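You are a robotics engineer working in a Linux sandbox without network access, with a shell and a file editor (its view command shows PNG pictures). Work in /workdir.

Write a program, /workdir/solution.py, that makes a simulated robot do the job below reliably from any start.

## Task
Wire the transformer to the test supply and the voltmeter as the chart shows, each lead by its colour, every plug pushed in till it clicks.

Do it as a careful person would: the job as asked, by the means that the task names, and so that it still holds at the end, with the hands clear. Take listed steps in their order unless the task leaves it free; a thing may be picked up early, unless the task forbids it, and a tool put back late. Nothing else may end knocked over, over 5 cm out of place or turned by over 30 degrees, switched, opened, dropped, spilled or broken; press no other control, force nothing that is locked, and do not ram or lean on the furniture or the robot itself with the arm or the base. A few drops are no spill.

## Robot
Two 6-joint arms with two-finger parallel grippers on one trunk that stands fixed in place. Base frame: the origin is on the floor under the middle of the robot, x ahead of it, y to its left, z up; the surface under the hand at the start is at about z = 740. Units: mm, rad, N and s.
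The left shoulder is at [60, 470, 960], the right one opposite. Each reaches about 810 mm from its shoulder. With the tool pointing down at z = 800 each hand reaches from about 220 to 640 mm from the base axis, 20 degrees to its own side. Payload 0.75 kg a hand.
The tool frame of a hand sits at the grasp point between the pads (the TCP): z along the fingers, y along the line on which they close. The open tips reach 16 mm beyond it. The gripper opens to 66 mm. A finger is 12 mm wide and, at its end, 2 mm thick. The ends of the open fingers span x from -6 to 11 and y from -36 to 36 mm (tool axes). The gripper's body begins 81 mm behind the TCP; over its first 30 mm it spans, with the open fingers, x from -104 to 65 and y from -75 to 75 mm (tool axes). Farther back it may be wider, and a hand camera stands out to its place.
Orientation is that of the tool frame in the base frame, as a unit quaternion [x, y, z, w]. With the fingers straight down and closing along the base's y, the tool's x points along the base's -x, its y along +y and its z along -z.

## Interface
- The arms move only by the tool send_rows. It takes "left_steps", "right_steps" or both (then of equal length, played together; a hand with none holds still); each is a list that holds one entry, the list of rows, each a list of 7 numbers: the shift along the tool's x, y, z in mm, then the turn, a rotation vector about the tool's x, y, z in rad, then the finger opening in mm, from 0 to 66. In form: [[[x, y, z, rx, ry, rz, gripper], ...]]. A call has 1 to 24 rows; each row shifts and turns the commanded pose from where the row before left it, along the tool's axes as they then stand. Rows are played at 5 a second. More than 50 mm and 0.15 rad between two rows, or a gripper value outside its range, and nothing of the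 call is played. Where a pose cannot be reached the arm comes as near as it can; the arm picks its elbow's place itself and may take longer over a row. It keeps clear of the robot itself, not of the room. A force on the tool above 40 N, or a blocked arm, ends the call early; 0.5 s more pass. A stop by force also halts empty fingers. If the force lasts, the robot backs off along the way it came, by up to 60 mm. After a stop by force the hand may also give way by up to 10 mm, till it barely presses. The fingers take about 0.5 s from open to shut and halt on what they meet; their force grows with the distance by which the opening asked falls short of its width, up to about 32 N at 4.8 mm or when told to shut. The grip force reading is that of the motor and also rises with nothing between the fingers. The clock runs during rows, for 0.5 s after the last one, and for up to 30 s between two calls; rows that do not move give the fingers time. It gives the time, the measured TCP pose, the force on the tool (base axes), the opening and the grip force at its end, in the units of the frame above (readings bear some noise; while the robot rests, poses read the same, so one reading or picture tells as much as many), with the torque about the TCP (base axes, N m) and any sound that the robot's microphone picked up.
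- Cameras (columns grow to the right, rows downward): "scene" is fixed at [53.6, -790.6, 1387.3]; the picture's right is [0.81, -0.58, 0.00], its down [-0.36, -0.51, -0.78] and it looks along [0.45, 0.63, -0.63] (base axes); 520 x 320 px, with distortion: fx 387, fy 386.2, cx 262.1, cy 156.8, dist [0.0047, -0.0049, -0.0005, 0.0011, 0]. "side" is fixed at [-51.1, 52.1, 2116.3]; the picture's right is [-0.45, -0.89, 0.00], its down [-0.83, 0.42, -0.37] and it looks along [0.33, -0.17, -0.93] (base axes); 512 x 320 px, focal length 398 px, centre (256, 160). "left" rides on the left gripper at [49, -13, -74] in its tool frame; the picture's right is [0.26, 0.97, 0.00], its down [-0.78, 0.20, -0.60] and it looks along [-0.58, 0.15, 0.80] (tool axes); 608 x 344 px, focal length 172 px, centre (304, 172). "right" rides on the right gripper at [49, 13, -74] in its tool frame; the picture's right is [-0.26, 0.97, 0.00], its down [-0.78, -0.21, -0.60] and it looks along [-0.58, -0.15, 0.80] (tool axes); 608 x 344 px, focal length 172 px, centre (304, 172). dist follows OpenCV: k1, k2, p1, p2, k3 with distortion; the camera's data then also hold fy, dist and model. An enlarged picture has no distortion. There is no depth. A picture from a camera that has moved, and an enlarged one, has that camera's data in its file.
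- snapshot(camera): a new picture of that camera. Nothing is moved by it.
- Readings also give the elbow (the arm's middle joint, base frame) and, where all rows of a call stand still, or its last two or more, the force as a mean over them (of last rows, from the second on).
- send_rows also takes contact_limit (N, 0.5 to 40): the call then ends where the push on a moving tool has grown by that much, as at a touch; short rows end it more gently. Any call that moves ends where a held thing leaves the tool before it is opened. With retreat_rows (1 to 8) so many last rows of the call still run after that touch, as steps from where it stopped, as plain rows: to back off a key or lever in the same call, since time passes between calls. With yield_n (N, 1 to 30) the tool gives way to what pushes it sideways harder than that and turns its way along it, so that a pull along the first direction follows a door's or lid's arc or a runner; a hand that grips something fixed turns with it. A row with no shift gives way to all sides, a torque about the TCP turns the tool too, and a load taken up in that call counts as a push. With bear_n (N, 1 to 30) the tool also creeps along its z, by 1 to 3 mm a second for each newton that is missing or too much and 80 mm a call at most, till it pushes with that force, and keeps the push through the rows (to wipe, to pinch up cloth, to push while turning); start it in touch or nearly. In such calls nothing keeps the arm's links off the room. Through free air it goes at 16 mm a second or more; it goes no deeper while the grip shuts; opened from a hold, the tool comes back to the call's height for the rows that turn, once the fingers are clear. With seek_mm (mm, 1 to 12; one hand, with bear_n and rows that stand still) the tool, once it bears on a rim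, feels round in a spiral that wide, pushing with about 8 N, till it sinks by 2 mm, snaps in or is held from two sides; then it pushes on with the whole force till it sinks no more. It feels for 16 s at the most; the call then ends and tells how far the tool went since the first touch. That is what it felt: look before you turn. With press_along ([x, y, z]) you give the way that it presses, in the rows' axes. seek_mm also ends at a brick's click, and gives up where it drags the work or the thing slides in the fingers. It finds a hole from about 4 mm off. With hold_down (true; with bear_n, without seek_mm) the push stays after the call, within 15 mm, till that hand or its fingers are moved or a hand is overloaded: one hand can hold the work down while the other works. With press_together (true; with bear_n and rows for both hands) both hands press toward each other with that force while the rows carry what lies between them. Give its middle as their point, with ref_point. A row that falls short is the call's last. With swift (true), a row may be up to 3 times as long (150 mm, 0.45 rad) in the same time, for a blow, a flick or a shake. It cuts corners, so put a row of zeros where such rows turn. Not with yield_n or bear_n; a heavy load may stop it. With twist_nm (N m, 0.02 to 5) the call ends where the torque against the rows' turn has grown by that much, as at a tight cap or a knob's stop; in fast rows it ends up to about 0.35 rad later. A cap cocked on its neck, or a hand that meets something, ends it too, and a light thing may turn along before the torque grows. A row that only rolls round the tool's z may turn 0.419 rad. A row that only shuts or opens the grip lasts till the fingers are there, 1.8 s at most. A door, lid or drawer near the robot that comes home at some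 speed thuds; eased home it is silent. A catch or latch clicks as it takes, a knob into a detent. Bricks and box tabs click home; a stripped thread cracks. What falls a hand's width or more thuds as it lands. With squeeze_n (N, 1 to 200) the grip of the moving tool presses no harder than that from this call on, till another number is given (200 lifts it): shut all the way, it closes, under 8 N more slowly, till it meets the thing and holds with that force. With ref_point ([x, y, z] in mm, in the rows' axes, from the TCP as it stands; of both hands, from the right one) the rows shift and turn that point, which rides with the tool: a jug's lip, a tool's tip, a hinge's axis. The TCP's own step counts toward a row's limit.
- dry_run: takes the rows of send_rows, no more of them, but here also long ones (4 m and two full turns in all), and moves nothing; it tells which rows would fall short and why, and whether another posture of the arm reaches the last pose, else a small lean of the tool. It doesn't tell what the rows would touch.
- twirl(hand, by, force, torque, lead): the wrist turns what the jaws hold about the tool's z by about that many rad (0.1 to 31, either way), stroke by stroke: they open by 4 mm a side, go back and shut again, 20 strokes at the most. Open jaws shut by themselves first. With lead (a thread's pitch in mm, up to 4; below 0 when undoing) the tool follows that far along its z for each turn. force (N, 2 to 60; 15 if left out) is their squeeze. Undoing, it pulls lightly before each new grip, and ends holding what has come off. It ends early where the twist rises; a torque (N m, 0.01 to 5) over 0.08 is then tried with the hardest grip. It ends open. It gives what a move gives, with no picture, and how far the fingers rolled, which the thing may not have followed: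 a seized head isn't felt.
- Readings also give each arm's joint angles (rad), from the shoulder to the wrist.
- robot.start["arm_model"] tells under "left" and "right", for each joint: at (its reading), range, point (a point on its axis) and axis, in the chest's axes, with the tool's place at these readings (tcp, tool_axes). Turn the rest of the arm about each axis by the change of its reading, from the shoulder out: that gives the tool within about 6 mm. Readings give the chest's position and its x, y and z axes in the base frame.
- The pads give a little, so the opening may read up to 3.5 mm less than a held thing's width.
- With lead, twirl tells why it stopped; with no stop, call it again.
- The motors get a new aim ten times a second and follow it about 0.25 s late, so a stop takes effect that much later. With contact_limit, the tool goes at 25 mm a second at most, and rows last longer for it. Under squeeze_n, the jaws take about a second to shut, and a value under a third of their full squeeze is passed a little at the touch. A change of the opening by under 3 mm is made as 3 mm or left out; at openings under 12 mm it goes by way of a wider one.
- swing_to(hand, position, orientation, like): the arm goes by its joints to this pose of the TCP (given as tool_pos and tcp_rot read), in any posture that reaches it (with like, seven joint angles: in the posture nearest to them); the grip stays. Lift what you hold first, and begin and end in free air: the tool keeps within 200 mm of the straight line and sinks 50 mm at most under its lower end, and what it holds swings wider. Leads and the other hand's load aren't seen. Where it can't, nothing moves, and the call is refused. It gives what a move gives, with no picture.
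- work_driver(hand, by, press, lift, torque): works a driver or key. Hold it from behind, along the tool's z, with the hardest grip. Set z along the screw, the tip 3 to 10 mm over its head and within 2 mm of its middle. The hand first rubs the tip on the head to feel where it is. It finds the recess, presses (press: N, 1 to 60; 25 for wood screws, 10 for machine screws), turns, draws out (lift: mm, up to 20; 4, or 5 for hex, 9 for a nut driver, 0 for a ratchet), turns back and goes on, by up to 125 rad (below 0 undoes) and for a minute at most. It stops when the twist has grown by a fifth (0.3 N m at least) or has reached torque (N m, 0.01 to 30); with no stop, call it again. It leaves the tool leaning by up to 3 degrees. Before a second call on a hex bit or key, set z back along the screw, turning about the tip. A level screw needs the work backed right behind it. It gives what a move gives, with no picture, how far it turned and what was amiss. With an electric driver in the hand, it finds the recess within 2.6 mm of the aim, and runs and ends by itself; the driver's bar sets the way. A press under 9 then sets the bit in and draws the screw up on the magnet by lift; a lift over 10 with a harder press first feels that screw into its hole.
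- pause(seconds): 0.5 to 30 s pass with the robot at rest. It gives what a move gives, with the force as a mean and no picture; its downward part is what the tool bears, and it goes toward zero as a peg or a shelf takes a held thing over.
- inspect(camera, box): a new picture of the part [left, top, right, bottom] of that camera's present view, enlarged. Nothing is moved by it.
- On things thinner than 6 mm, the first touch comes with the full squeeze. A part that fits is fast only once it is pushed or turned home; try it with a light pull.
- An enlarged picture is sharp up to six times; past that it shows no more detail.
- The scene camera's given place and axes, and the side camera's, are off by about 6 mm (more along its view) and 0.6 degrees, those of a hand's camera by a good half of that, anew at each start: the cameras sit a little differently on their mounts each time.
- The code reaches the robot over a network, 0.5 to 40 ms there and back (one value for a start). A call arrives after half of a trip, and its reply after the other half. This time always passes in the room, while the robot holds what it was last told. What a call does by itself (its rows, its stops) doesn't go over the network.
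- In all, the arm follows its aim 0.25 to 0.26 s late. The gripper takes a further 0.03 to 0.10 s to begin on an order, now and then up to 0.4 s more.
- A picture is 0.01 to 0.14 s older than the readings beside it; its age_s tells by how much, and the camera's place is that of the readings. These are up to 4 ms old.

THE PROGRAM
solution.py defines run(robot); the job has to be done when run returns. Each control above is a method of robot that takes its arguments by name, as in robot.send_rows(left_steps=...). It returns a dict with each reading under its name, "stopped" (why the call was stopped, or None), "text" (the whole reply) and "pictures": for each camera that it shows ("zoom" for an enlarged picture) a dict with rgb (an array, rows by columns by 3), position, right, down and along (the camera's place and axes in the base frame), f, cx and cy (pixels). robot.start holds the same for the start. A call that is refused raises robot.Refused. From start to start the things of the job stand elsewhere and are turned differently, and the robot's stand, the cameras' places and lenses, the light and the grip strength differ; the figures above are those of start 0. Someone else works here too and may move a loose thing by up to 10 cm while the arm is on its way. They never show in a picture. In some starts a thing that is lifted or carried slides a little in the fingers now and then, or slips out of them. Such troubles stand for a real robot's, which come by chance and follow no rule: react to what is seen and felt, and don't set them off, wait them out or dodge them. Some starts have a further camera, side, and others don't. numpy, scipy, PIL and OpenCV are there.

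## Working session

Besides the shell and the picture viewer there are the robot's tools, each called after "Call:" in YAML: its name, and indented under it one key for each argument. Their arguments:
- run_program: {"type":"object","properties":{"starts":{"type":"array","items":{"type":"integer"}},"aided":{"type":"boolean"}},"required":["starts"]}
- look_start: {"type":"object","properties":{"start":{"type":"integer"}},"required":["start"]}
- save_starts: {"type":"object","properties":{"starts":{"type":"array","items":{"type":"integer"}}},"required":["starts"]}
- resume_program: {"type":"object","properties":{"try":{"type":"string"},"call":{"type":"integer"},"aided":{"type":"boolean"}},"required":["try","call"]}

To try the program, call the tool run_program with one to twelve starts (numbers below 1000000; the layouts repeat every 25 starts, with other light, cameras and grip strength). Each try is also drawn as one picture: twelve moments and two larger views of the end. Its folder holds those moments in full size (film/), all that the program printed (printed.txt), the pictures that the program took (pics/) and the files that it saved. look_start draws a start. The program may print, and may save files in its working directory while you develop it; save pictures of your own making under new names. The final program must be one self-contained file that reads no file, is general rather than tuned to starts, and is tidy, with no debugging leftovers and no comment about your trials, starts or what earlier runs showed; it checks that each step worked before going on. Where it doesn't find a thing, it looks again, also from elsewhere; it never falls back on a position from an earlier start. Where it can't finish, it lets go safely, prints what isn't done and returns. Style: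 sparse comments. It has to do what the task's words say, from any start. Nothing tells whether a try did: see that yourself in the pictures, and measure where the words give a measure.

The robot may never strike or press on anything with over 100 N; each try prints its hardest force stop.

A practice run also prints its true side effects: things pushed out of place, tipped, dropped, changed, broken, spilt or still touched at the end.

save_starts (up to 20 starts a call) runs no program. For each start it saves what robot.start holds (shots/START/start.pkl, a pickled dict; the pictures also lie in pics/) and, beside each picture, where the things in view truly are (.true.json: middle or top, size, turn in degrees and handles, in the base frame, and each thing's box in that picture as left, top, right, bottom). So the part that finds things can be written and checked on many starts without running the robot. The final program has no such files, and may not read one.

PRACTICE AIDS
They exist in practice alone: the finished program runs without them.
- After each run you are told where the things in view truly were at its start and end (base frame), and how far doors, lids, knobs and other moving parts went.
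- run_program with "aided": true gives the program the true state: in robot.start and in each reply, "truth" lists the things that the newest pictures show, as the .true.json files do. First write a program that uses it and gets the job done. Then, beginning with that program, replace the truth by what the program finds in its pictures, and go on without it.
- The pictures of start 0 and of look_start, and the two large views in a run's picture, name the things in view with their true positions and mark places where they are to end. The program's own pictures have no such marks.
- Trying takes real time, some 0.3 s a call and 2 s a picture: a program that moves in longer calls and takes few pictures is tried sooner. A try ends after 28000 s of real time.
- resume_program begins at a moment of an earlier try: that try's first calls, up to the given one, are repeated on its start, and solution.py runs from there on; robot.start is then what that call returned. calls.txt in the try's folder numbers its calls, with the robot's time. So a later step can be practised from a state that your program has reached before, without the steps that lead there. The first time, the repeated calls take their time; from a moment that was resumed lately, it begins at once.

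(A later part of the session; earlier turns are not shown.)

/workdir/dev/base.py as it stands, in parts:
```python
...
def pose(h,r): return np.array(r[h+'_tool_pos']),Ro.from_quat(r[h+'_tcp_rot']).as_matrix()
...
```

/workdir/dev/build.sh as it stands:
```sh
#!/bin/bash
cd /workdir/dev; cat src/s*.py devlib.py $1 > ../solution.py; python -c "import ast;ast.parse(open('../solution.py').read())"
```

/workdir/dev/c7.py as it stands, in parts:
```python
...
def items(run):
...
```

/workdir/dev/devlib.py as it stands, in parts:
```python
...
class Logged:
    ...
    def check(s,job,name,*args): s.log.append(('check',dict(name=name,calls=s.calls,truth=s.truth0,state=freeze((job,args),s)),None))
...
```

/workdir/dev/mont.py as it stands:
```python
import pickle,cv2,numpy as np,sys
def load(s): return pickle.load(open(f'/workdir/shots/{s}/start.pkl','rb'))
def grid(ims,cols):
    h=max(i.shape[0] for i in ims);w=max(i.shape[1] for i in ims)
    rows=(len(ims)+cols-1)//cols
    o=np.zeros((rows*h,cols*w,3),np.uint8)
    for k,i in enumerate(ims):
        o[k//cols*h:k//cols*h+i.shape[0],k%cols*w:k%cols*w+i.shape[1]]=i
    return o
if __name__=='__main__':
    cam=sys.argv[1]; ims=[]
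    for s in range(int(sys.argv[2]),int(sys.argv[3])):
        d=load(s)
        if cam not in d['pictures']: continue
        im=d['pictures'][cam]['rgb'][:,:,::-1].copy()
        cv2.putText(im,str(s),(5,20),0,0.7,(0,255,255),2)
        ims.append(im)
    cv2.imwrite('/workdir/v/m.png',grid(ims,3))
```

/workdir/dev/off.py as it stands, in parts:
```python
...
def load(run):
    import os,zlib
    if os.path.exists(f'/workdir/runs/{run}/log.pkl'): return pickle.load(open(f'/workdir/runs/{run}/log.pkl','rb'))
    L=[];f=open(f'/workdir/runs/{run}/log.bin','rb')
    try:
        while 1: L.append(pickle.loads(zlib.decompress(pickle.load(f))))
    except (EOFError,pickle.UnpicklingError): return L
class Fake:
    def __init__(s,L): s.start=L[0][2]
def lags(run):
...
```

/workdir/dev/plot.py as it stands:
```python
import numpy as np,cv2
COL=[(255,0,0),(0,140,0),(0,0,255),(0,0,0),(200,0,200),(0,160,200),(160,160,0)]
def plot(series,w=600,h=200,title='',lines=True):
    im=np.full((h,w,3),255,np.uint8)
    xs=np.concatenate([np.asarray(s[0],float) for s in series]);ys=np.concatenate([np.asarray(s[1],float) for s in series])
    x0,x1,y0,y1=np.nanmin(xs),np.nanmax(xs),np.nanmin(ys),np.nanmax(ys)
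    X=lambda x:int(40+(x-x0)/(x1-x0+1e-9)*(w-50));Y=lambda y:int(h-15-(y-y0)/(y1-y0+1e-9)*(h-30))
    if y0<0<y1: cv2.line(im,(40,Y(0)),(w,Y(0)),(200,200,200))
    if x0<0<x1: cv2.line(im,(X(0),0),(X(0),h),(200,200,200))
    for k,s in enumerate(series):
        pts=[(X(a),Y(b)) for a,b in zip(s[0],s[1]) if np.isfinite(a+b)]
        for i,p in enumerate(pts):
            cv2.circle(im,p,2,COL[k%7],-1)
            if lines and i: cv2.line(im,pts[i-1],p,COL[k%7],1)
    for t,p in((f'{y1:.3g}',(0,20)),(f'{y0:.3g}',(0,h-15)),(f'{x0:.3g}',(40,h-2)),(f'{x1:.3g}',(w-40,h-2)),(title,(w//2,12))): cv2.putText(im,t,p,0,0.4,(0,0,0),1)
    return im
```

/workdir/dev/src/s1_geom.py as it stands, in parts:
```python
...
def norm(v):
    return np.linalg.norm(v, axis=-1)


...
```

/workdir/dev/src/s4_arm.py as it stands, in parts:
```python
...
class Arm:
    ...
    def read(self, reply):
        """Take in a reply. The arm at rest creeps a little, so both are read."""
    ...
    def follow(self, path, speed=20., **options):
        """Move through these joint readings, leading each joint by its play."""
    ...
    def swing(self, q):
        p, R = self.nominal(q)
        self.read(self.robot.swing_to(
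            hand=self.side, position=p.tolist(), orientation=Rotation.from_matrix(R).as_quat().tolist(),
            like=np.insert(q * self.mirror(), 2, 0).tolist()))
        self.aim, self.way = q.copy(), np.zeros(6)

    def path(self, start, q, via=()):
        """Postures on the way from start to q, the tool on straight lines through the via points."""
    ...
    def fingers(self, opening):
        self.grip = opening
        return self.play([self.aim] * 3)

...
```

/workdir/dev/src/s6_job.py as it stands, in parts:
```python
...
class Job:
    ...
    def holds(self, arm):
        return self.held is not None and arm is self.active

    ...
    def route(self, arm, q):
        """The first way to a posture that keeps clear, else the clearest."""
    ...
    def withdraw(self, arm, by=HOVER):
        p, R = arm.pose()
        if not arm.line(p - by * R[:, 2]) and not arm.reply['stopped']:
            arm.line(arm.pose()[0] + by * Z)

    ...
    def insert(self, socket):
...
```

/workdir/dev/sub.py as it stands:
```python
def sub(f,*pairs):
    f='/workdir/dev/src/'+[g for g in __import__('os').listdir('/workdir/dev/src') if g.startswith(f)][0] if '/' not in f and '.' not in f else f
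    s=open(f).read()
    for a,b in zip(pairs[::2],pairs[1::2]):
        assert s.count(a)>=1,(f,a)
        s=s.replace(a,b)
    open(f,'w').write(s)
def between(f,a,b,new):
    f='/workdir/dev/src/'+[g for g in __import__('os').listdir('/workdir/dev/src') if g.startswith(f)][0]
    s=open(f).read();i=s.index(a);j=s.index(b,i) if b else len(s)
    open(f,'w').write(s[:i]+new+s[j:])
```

```bash
cd /workdir; python - <<'E'
import re,glob,numpy as np
N=0;M=0
for f in sorted(glob.glob('runs/0[34]*/printed.txt')):
    prev=''
    for l in open(f):
        if re.match(r'(brown|blue|green|red|black| relocate) ',l): prev=l.strip()[:90]
        m=re.match(r'  down (\S+) \[(.*?)\]',l)
        if m:
            N+=1;v=np.array(m[2].split(),float)
            if np.hypot(*v[:2])>4.5: print(f[5:20],l.strip(),'|',prev)
        m=re.match(r'  near \[(.*?)\]',l)
        if m:
            M+=1;v=np.array(m[1].split(),float)
            if np.hypot(*v[1:])>5: print(f[5:20],l.strip(),'|',prev)
print(N,M)
E
```

```text
031_start3006/p down 34 [-17.9  -0.6  40.4] [-7.8 10.   5.7] | green [-68.  12.   8.] -5 c0.0 -> transformer earth ('left', 30, 0) t 159.1 255
031_start3006/p near [-4.5  3.5 -5. ] [ 0.2 -0.5] | brown [-130.   90.    7.] -20 c1.0 -> primary 230 V ('left', 20, 0) t 267.6 421
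033_start311/pr near [-3.1 -3.7 -4.8] [-0.1 -0.5] | brown [-113.   95.    6.] 29 c0.0 -> primary 230 V ('right', 30, 0) t 54.4 81
033_start920/pr near [-3.5  5.  -1.2] [ 0.7 -0.6] | blue [-108.  217.    7.] 13 c1.0 -> supply N ('left', 30, 0) t 211.2 332
033_start920/pr down 0 [-2.6 -4.   0.9] [-5.4  8.1  6. ] | blue [-98. 298.   7.] 27 c0.0 -> primary 0 ('left', 30, 0) t 274.1 436
033_start920/pr near [-3.8  4.8 -2.8] [ 0.1 -0.5] | blue [-98. 298.   7.] 27 c0.0 -> primary 0 ('left', 30, 0) t 274.1 436
033_start920/pr near [-3.4  4.3 -3.2] [ 0.1 -0.7] | blue [-98. 298.   7.] 27 c0.0 -> primary 0 ('left', 30, 0) t 274.1 436
036_start920/pr down 2 [-1.4 -6.8 10.3] [  0.8 -10.1  15.1] | blue [-93. 211.   8.] 17 c0.4 -> supply N ('left', 30, 0) t 178.9 10
039_start1111/p down 0 [ 5.7 -0.2  5.9] [-10.9   9.4  19.1] | blue [-74. 223.   7.] -25 c1.0 -> supply N ('left', 30, 8) t 287.0 430
039_start1111/p down 0 [0.6 4.6 8. ] [-16.8 -23.4  12.6] | blue [-85. 218.   7.] 46 c1.0 -> primary 0 ('right', 35, 24) t 434.9 636
039_start1119/p down 2 [4.6 3.  8.1] [-8.1  9.1 15.6] | blue [-82. 334.   8.] -37 c0.9 -> supply N ('left', 30, -24) t 220.6 329
039_start1119/p down 0 [7.8 2.2 5.5] [-12.2  11.7  20.6] | blue [-82. 334.   8.] -37 c0.9 -> supply N ('left', 30, -24) t 220.6 329
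039_start1122/p down 0 [2.2 5.2 3.8] [ -8.8 -17.6   4.7] | red [-89. -73.   8.] -14 c0.0 -> secondary 24 V ('right', 20, 0) t 440.5 678
040_start2203/p near [-1.9 -3.9 -3.7] [-0.3 -0.3] | black [ -57. -296.    6.] -15 c0.0 -> secondary 0 ('right', 30, 0) t 567.3 868
040_start2214/p near [-3.7 -2.8 -5.9] [-0.1 -0.4] | black [ -97. -301.    6.] -34 c0.0 -> secondary 0 ('right', 30, 0) t 567.2 863
046_start44404/ down 0.0 [ 1.5 -4.9  4.6] [-8.8 -1.3 14.8] | relocate 15.5 left 30 45 True -94.3 [-10.44 317.67   7.21] -164 -> [-50.   160.     6.47] 
046_start44420/ near [-0.6 -2.6  4.3] [0.5 0.3] | blue [-100.  297.    7.] 28 c0.0 -> primary 0 ('left', 30, 0) t 229.2 383
046_start44445/ near [-3.  -2.4 -4.4] [ 0.1 -0.1] | green [-82. -52.   6.] -37 c0.0 -> supply earth ('right', 30, 0) t 329.6 533
046_start44486/ down 2.0 [-1.2 14.5 12.4] [-0.2 -0.9  3.4] | black [-148. -265.    6.] 24 c0.0 -> voltmeter COM ('right', 30, 24) t 601.6 876
732 1552
```

```bash
cd /workdir/dev; cat > exp16.py <<'E'

def main(r):
    s=r.start
    print('\n'.join(l for l in s['text'].split('\n') if not l.startswith(('left','chest'))))
    print({k:v for k,v in s.items() if not k.startswith(('left','right','chest','text','pictures','arm_model','truth'))})
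    s=r.send_rows(right_steps=[[[0,0,-10,0,0,0,26],[0,0,0,0,0,0,26]]]);print(s['right_joint angles'],s['right_tool_pos'],s['right_tcp_rot'],s['right_force'])
    s=r.send_rows(right_steps=[[[0,0,-10,0,0,0,26],[0,0,0,0,0,0,26]]]);print(s['right_joint angles'],s['right_tool_pos'],s['right_tcp_rot'],s['right_force'])
E
./build.sh exp16.py
```

```text
(no output)
```

Call:
resume_program:
  try: "046_start44486"
  call: 593

```text
start 44486: the program ran to its end; ended at 623 s after 2 calls; force stops 0; side effects: none; picture: runs/052_start44486/film.png
truly, at the start (base frame, mm): brown lead middle [304.0, -19.0, 744.0]; brown plug middle [390.0, 63.0, 746.0], turned -64.0 degrees; brown plug middle [408.0, -7.0, 747.0], turned -62.0 degrees; blue lead middle [365.0, 197.0, 743.0]; blue plug middle [477.0, 185.0, 746.0], turned -115.0 degrees; blue plug middle [446.0, 120.0, 746.0], turned -115.0 degrees; green lead middle [329.0, -111.0, 744.0]; green plug middle [437.0, -81.0, 746.0], turned -94.0 degrees; green plug middle [434.0, -152.0, 746.0], turned -92.0 degrees; black lead middle [291.0, -446.0, 743.0]; black plug middle [372.0, -369.0, 746.0], turned -65.0 degrees; black plug middle [402.0, -434.0, 746.0], turned -65.0 degrees; red lead middle [338.0, -219.0, 743.0]; red plug middle [449.0, -202.0, 746.0], turned -100.0 degrees; red plug middle [437.0, -273.0, 746.0], turned -100.0 degrees; rewound transformer middle [587.0, -100.0, 792.0], turned -90.0 degrees
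truly, at the end (base frame, mm): brown lead middle [426.0, 38.0, 761.0]; brown plug middle [507.0, 153.0, 788.0], turned -90.0 degrees; brown plug middle [507.0, -80.0, 788.0], turned -91.0 degrees; blue lead middle [425.0, 44.0, 771.0]; blue plug middle [507.0, -44.0, 788.0], turned -91.0 degrees; blue plug middle [507.0, 115.0, 788.0], turned -89.0 degrees; green lead middle [405.0, 25.0, 764.0]; green plug middle [507.0, 77.0, 788.0], turned -90.0 degrees; green plug middle [506.0, -8.0, 788.0], turned -90.0 degrees; black lead middle [290.0, -446.0, 743.0]; black plug middle [371.0, -369.0, 746.0], turned -66.0 degrees; black plug middle [402.0, -434.0, 746.0], turned -65.0 degrees; red lead middle [405.0, -260.0, 765.0]; red plug middle [506.0, -198.0, 788.0], turned -90.0 degrees; red plug middle [507.0, -324.0, 788.0], turned -91.0 degrees; rewound transformer middle [587.0, -100.0, 792.0], turned -90.0 degrees
```

```bash
cd /workdir; cp dev/final_a.py solution.py; grep -v '^$' runs/052*/printed.txt | cut -c1-250
```

```text
time: 620.7
right_tool_pos: [346.0, -360.9, 768.8]
right_tcp_rot: [0.873, 0.403, 0.242, -0.13]
right_force: [-12.0, -3.2, 11.0]
right_moment: [-0.45, 0.08, -0.1]
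right_finger_gap: 25.8
right_grasp_force: 0.1
right_joint angles: [0.11, 0.304, 0.0, 2.576, -1.243, -0.419, -2.602]
right_elbow: [205.9, -454.1, 1228.0]
right joints allow a turn about the tool's z of: [5.585, -0.349]
{'stopped': None, 'time': 620.7}
[0.099, 0.298, 0.0, 2.576, -1.307, -0.421, -2.55] [343.6, -362.8, 769.7] [0.873, 0.405, 0.235, -0.134] [8.8, 0.7, -11.7]
[0.082, 0.25, 0.0, 2.59, -1.395, -0.419, -2.475] [341.0, -366.7, 779.2] [0.872, 0.407, 0.237, -0.135] [11.0, 1.1, -13.1]
```

```bash
cd /workdir; ls -laS runs/*/log.* | head -12; python - <<'E'
import sys
sys.path.insert(0,'dev')
import os;os.chdir('dev')
exec(open('off.py').read())
L=load('048_start44486')
for i,(n,kw,r) in enumerate(L):
    if r and n=='send_rows' and 'as far' in r['text']: print(i,'\n'.join(l for l in r['text'].split('\n') if not l.startswith(('left','chest'))))
E
```

```text
-rw-r--r-- 1 agent agent 39466785 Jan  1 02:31 runs/026_start24/log.pkl
-rw-r--r-- 1 agent agent 38560376 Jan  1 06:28 runs/032_start4007/log.pkl
-rw-r--r-- 1 agent agent 25461883 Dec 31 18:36 runs/004_start1/log.pkl
-rw-r--r-- 1 agent agent 25461581 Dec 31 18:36 runs/004_start8/log.pkl
-rw-r--r-- 1 agent agent 24860275 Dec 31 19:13 runs/008_start0/log.pkl
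-rw-r--r-- 1 agent agent 23832011 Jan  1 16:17 runs/045_start33311/log.bin
-rw-r--r-- 1 agent agent 22930575 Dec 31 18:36 runs/004_start3/log.pkl
-rw-r--r-- 1 agent agent 21041520 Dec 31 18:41 runs/005_start3/log.pkl
-rw-r--r-- 1 agent agent 16866826 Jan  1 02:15 runs/025_start24/log.pkl
-rw-r--r-- 1 agent agent 11832456 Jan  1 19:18 runs/048_start44486/log.bin
-rw-r--r-- 1 agent agent 11122746 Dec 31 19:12 runs/008_start3/log.pkl
-rw-r--r-- 1 agent agent  7722894 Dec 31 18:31 runs/003_start0/log.pkl
47 time: 38.0
right_tool_pos: [370.4, -334.3, 872.8]
right_tcp_rot: [0.926, 0.187, 0.322, -0.066]
right_force: [12.7, 8.4, -2.4]
right_moment: [-0.25, -0.14, -0.29]
right_finger_gap: 66.0
right_grasp_force: 0.2
right_joint angles: [0.421, -0.105, 0.0, 2.574, -1.592, 0.012, -1.532]
right_elbow: [86.0, -459.1, 1265.1]
right hand out of reach, approached as far as the arm can: row 11 (row 11: the arm can't take that pose from this posture; short by 20.0 mm and 0.017 rad)
right joints allow a turn about the tool's z of: [6.283, -2.967]
```

```bash
cd /workdir/dev; cat > m1.py <<'E'
exec(open('off.py').read())
for run in sys.argv[1:]:
    print(run)
    for i,n,h,q,dq,lag,F in lags(run):
        cross=q[4]*(q[4]-dq[4])<0
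        if n=='send_rows' and (cross or abs(dq).max()>.5 and (abs(lag[0])>.012 or abs(lag[4])>.02)): print(i,h,'X' if cross else ' ',q.round(2),(1e3*lag).round(),F)
E
python m1.py 045_start33311 032_start4007 026_start24 048_start44486
```

```text
045_start33311Traceback (most recent call last):
  File "/workdir/dev/m1.py", line 4, in <module>
    for i,n,h,q,dq,lag,F in lags(run):
                            ~~~~^^^^^
  File "<string>", line 17, in lags
  File "/workdir/dev/src/s4_arm.py", line 32, in __init__
    picture = start['pictures'][side]
              ~~~~~~~~~~~~~~~~~^^^^^^
KeyError: 'right'
```

```bash
cd /workdir/dev; sed -i "s/def __init__(s,L): s.start=L\[0\]\[2\]/def __init__(s,L): s.start=[e[2] for e in L if e[0]=='start'][-1]/" off.py; python m1.py 045_start33311 032_start4007 026_start24 048_start44486
```

```text
045_start33311
147 right X [ 0.47  0.34  2.25 -1.05 -0.34 -1.62] [ -3.   3. -16.   1. -14.   1.] [-12.1  -5.6   5.8]
032_start4007Traceback (most recent call last):
  File "/workdir/dev/m1.py", line 4, in <module>
    for i,n,h,q,dq,lag,F in lags(run):
                            ~~~~^^^^^
  File "<string>", line 17, in lags
  File "/workdir/dev/src/s4_arm.py", line 32, in __init__
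    picture = start['pictures'][side]
              ~~~~~~~~~~~~~~~~~^^^^^^
KeyError: 'left'
```

```bash
cd /workdir/dev; python - <<'E'
from sub import sub
sub('s6','''        for _ in range(3):
            arm.follow(self.route(arm, q), 20 if self.holds(arm) else 30)
            self.check(arm)
            if arm.reply['stopped']:
                arm.fingers(max(arm.grip, 40))
                self.withdraw(arm, 40)
            elif abs(arm.q - q).max() < .08:
                return
''','''        flips = arm.q[4] * q[4] < 0
        for _ in range(3):
            arm.follow(self.route(arm, q), 20 if self.holds(arm) else 30)
            self.check(arm)
            if arm.reply['stopped']:
                arm.fingers(max(arm.grip, 40))
                self.withdraw(arm, 40)
            elif abs(arm.q - q).max() < .08:
                off = arm.pose()[0] - arm.pose(q)[0]; t = arm.reply['time']; p = arm.pose()[0]  # DEV
                if flips:
                    arm.restate()
                if flips or norm(off) > 6: print('  arrive', arm.side, flips, self.holds(arm), off.round(1), (arm.pose()[0] - p).round(1), '%.1f' % (arm.reply['time'] - t), len(self.robot.log))  # DEV
                return
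''')
sub('s4','''    def path(self, start, q, via=()):''','''    def restate(self):
        """Give the aim anew. Rows are relative, and the arm may drop part of one as its wrist passes straight."""
        with contextlib.suppress(self.robot.Refused):
            self.swing(self.aim)

    def path(self, start, q, via=()):''')
sub('s1','import itertools\n','import contextlib\nimport itertools\n')
E
./build.sh
```

```text
(no output)
```

Call:
run_program:
  starts: [55511,55520]

```text
start 55511: the program ran to its end; ended at 717 s after 690 calls; force stops 0; side effects: none; picture: runs/053_start55511/film.png
truly, at the start (base frame, mm): brown lead middle [304.0, -19.0, 744.0]; brown plug middle [390.0, 63.0, 746.0], turned -64.0 degrees; brown plug middle [408.0, -7.0, 747.0], turned -62.0 degrees; blue lead middle [365.0, 197.0, 743.0]; blue plug middle [477.0, 185.0, 746.0], turned -115.0 degrees; blue plug middle [446.0, 120.0, 746.0], turned -115.0 degrees; green lead middle [329.0, -111.0, 744.0]; green plug middle [437.0, -81.0, 746.0], turned -94.0 degrees; green plug middle [434.0, -152.0, 746.0], turned -92.0 degrees; black lead middle [291.0, -446.0, 743.0]; black plug middle [372.0, -369.0, 746.0], turned -65.0 degrees; black plug middle [402.0, -434.0, 746.0], turned -65.0 degrees; red lead middle [338.0, -219.0, 743.0]; red plug middle [449.0, -202.0, 746.0], turned -100.0 degrees; red plug middle [437.0, -273.0, 746.0], turned -100.0 degrees; rewound transformer middle [587.0, -100.0, 792.0], turned -90.0 degrees
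truly, at the end (base frame, mm): brown lead middle [427.0, 39.0, 762.0]; brown plug middle [507.0, 153.0, 788.0], turned -90.0 degrees; brown plug middle [507.0, -80.0, 788.0], turned -91.0 degrees; blue lead middle [423.0, 44.0, 771.0]; blue plug middle [507.0, -44.0, 788.0], turned -91.0 degrees; blue plug middle [506.0, 115.0, 788.0], turned -89.0 degrees; green lead middle [405.0, 26.0, 764.0]; green plug middle [506.0, 77.0, 788.0], turned -90.0 degrees; green plug middle [507.0, -8.0, 788.0], turned -90.0 degrees; black lead middle [419.0, -209.0, 782.0]; black plug middle [507.0, -285.0, 788.0], turned -91.0 degrees; black plug middle [507.0, -126.0, 788.0], turned -90.0 degrees; red lead middle [406.0, -260.0, 765.0]; red plug middle [507.0, -198.0, 788.0], turned -90.0 degrees; red plug middle [506.0, -325.0, 788.0], turned -90.0 degrees

start 55520: the program ran to its end; ended at 651 s after 677 calls; force stops 0; side effects: none; picture: runs/053_start55520/film.png
truly, at the start (base frame, mm): brown lead middle [334.0, 13.0, 743.0]; brown plug middle [440.0, 51.0, 746.0], turned -89.0 degrees; brown plug middle [441.0, -21.0, 746.0], turned -89.0 degrees; blue lead middle [315.0, 113.0, 743.0]; blue plug middle [407.0, 177.0, 746.0], turned -74.0 degrees; blue plug middle [427.0, 108.0, 746.0], turned -74.0 degrees; green lead middle [348.0, -91.0, 743.0]; green plug middle [460.0, -92.0, 746.0], turned -110.0 degrees; green plug middle [436.0, -160.0, 746.0], turned -110.0 degrees; black lead middle [259.0, -326.0, 744.0]; black plug middle [376.0, -311.0, 747.0], turned -100.0 degrees; black plug middle [348.0, -392.0, 746.0], turned -108.0 degrees; red lead middle [356.0, -288.0, 743.0]; red plug middle [468.0, -275.0, 746.0], turned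 -102.0 degrees; red plug middle [452.0, -346.0, 746.0], turned -100.0 degrees; rewound transformer middle [587.0, -100.0, 792.0], turned -90.0 degrees
truly, at the end (base frame, mm): brown lead middle [419.0, 45.0, 768.0]; brown plug middle [506.0, 153.0, 788.0], turned -90.0 degrees; brown plug middle [506.0, -80.0, 788.0], turned -91.0 degrees; blue lead middle [428.0, 33.0, 768.0]; blue plug middle [506.0, -44.0, 788.0], turned -91.0 degrees; blue plug middle [507.0, 115.0, 788.0], turned -89.0 degrees; green lead middle [417.0, 50.0, 771.0]; green plug middle [506.0, -8.0, 788.0], turned -91.0 degrees; green plug middle [506.0, 76.0, 788.0], turned -88.0 degrees; black lead middle [429.0, -197.0, 771.0]; black plug middle [506.0, -285.0, 788.0], turned -91.0 degrees; black plug middle [507.0, -126.0, 788.0], turned -89.0 degrees; red lead middle [406.0, -260.0, 765.0]; red plug middle [507.0, -198.0, 788.0], turned -91.0 degrees; red plug middle [507.0, -325.0, 788.0], turned -90.0 degrees
```

```bash
cd /workdir; cp dev/final_a.py solution.py; cd dev; ./t.sh $(ls ../runs | grep ^053)
```

```text
== 053_start55511
 arrive left False False [-1.6 -0. -6. ] [0. 0. 0.] 0.0 63
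 arrive left False False [ 0.1 -0.6 -6.1] [0. 0. 0.] 0.0 69
brown [-129. 166. 7.] 42 c0.0 -> supply L (left, 30, -16) t 116.2 180
 arrive right False False [-1.3 -2.2 7.2] [0. 0. 0.] 0.0 181
 arrive right True False [-0.3 -0.4 -5. ] [-0.6 1.3 0.2] 0.7 203
 arrive right True False [-1.1 -0.9 -2.3] [-0.2 -0.5 -0. ] 0.7 270
green [-59. 50. 7.] -34 c0.7 -> supply earth (left, 35, -8) t 180.6 276
 arrive right True False [ 0.6 -0.9 -3.6] [ 0.5 0.3 -0.1] 0.8 299
 arrive right True False [-0.7 0.1 -2.7] [0.1 0.3 0.5] 0.7 356
green [-91. -20. 7.] -54 c0.0 -> transformer earth (right, 30, 16) t 240.3 360
 arrive left True False [1.2 0.2 0.6] [ 0.8 -0.6 -0. ] 0.7 382
 arrive left True False [-0.3 -0.9 -1.8] [-0.4 0.1 0. ] 0.7 455
blue [-74. 223. 7.] -25 c1.0 -> supply N (left, 30, 8) t 302.4 461
setback: the fingers do not get down to the blue plug
 at 473
blue [-71. 226. 8.] -23 c1.0 -> supply N (left, 30, 8) t 319.5 483
 relocate 3.7 left 0 0 True -69.3 [-123.5 246.69 6.34] -13 -> [-130. 240. 6.47] 492
blue [-131. 214. 8.] -25 c0.7 -> supply N (left, 30, 0) t 355.5 521
 arrive right True False [-0.3 -0.5 -0.9] [1. 0.5 0.7] 0.7 543
 arrive right True False [-2.8 0.6 1. ] [ 0.9 -1.3 1.2] 0.8 603
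blue [-47. 285. 8.] -5 c0.0 -> primary 0 (left, 30, 0) t 411.8 608
 arrive left False False [-3.1 -1.2 5.3] [0. 0. 0.] 0.0 687
red [ -84. -170. 8.] -9 c0.3 -> voltmeter V (right, 35, 0) t 524.0 785
 arrive left False False [-1.3 1.4 -7.2] [0. 0. 0.] 0.0 806
black [-149. -266. 6.] 25 c0.0 -> voltmeter COM (right, 30, 24) t 577.9 866
 arrive right True False [ 1.1 -1.4 0.7] [-0.9 1. -0.8] 0.8 869
 go room 4 need 9 [ 0.66 0.32 2.18 -1.03 0.43 -1.57]
 arrive right True True [-1.9 -0.4 -1.1] [-0. 0.7 -1.1] 0.7 886
 arrive left False False [-1.7 0.6 -6.6] [0. 0. 0.] 0.0 890
 arrive right False False [3. 0.7 5.5] [0. 0. 0.] 0.0 952
black [ -89. -319. 6.] -38 c0.0 -> secondary 0 (right, 30, 0) t 643.4 956
 arrive left True False [ 2. 1.7 -3.2] [ 1. -0.4 -0.5] 0.7 978
 arrive left True False [-0.2 -0.6 2.1] [-0.6 1.4 0.8] 0.8 1030
done: all ten plugs clicked home
time 716.8 709.2
 n 24 23 18 25 19 18 23 17 21 16 F 35 26 24 34 21 27 26 22 28 23
== 053_start55520
 arrive left False False [-0.6 2.4 -5.8] [0. 0. 0.] 0.0 67
brown [-81. 154. 6.] 1 c0.0 -> supply L (left, 30, 0) t 55.1 87
 arrive right False False [ 0.3 -3.8 -8.2] [0. 0. 0.] 0.0 108
brown [-78. 88. 8.] -40 c0.0 -> primary 230 V (left, 30, 0) t 106.7 172
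 arrive right True False [-1.8 -0.9 -3.9] [ 0.8 0.6 -1.8] 0.7 194
 arrive right True False [-0.2 1.7 3.6] [ 0.3 -1.9 0.5] 0.7 255
blue [-93. 210. 6.] 17 c1.0 -> supply N (left, 30, 0) t 161.2 262
 arrive right True False [-1.6 -1.9 -9.6] [1.1 0.4 0.1] 0.8 284
 arrive right True False [-0. -0.2 3.2] [-0.5 -0.5 1. ] 0.7 346
blue [-97. 299. 7.] 29 c0.0 -> primary 0 (left, 30, 0) t 215.7 351
 arrive right False False [-1.9 -2.3 -5.5] [0. 0. 0.] 0.0 372
green [-60. 10. 7.] -21 c0.2 -> transformer earth (right, 30, 8) t 275.7 443
 arrive left True False [2.5 0.7 1.8] [ 0.7 -0.8 -0.4] 0.8 465
 arrive left True False [-1.7 0.2 4.8] [-0.1 1.3 0.7] 0.8 532
green [-82. -51. 6.] -38 c0.0 -> supply earth (right, 30, 0) t 331.9 537
 arrive right False True [-2.2 -5.2 -7.5] [0. 0. 0.] 0.0 554
 arrive left True False [-1. 1.2 -2.8] [ 0.2 -0.6 -1. ] 0.7 559
 arrive left True False [-1.2 0.8 0.9] [-0. 0. 1.3] 0.7 638
 arrive right False False [0.8 0.6 7.3] [0. 0. 0.] 0.0 639
black [-144. -208. 6.] -10 c0.0 -> voltmeter COM (right, 25, 0) t 400.2 648
 arrive left False False [ -1.9 1.2 -11.5] [0. 0. 0.] 0.0 669
black [-163. -290. 6.] -54 c0.0 -> secondary 0 (right, 30, 0) t 455.8 735
 arrive left True False [ 1. 1.9 -8.9] [ 0.4 -0.3 0.5] 0.7 757
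 arrive left True False [-0. 2.3 3.3] [-0.8 -1.3 0.5] 0.8 822
red [ -69. -243. 7.] -10 c0.0 -> voltmeter V (right, 30, 0) t 514.3 829
 arrive left False False [ -1.7 -1.3 -12.7] [0. 0. 0.] 0.0 850
red [ -53. -173. 8.] -13 c0.3 -> secondary 24 V (right, 30, 0) t 579.2 943
 arrive left False False [-1.3 0.9 -6.5] [0. 0. 0.] 0.0 964
done: all ten plugs clicked home
time 651.0 643.2
 n 20 20 21 21 23 22 21 22 27 22 F 22 29 24 30 26 29 23 32 32 25
```

```bash
cd /workdir/dev; python - <<'E'
from sub import sub
sub('s6','''        flips = arm.q[4] * q[4] < 0
''','','''                if flips:
                    arm.restate()
                if flips or norm(off) > 6: print('  arrive', arm.side, flips, self.holds(arm), off.round(1), (arm.pose()[0] - p).round(1), '%.1f' % (arm.reply['time'] - t), len(self.robot.log))  # DEV
                return
''','''                arm.restate()
                if norm(arm.pose()[0] - p) > 3.5 or norm(off[:2]) > 7 or arm.adrift: print('  arrive', arm.side, arm.adrift, self.holds(arm), off.round(1), (arm.pose()[0] - p).round(1), '%.1f' % (arm.reply['time'] - t), len(self.robot.log))  # DEV
                return
''')
sub('s4','''        """Give the aim anew. Rows are relative, and the arm may drop part of one as its wrist passes straight."""
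        with contextlib.suppress(self.robot.Refused):
            self.swing(self.aim)
''','''        """Give the aim anew where the arm may have dropped part of a row, as when its wrist passes straight."""
        if self.adrift:
            with contextlib.suppress(self.robot.Refused):
                self.swing(self.aim)
''','''            if self.reply['stopped'] or 'as far as the arm can' in self.reply['text']:
''','''            short = 'as far as the arm can' in self.reply['text']
            self.adrift |= short or self.aim[4] * part[-1][4] < 0
            if self.reply['stopped'] or short:
''','''        self.aim, self.way = q.copy(), np.zeros(6)

    def restate''','''        self.aim, self.way, self.adrift = q.copy(), np.zeros(6), False

    def restate''','''        self.aim, self.grip = self.q.copy(), 66.
''','''        self.aim, self.grip, self.adrift = self.q.copy(), 66., False
''')
E
./build.sh
```

```text
(no output)
```

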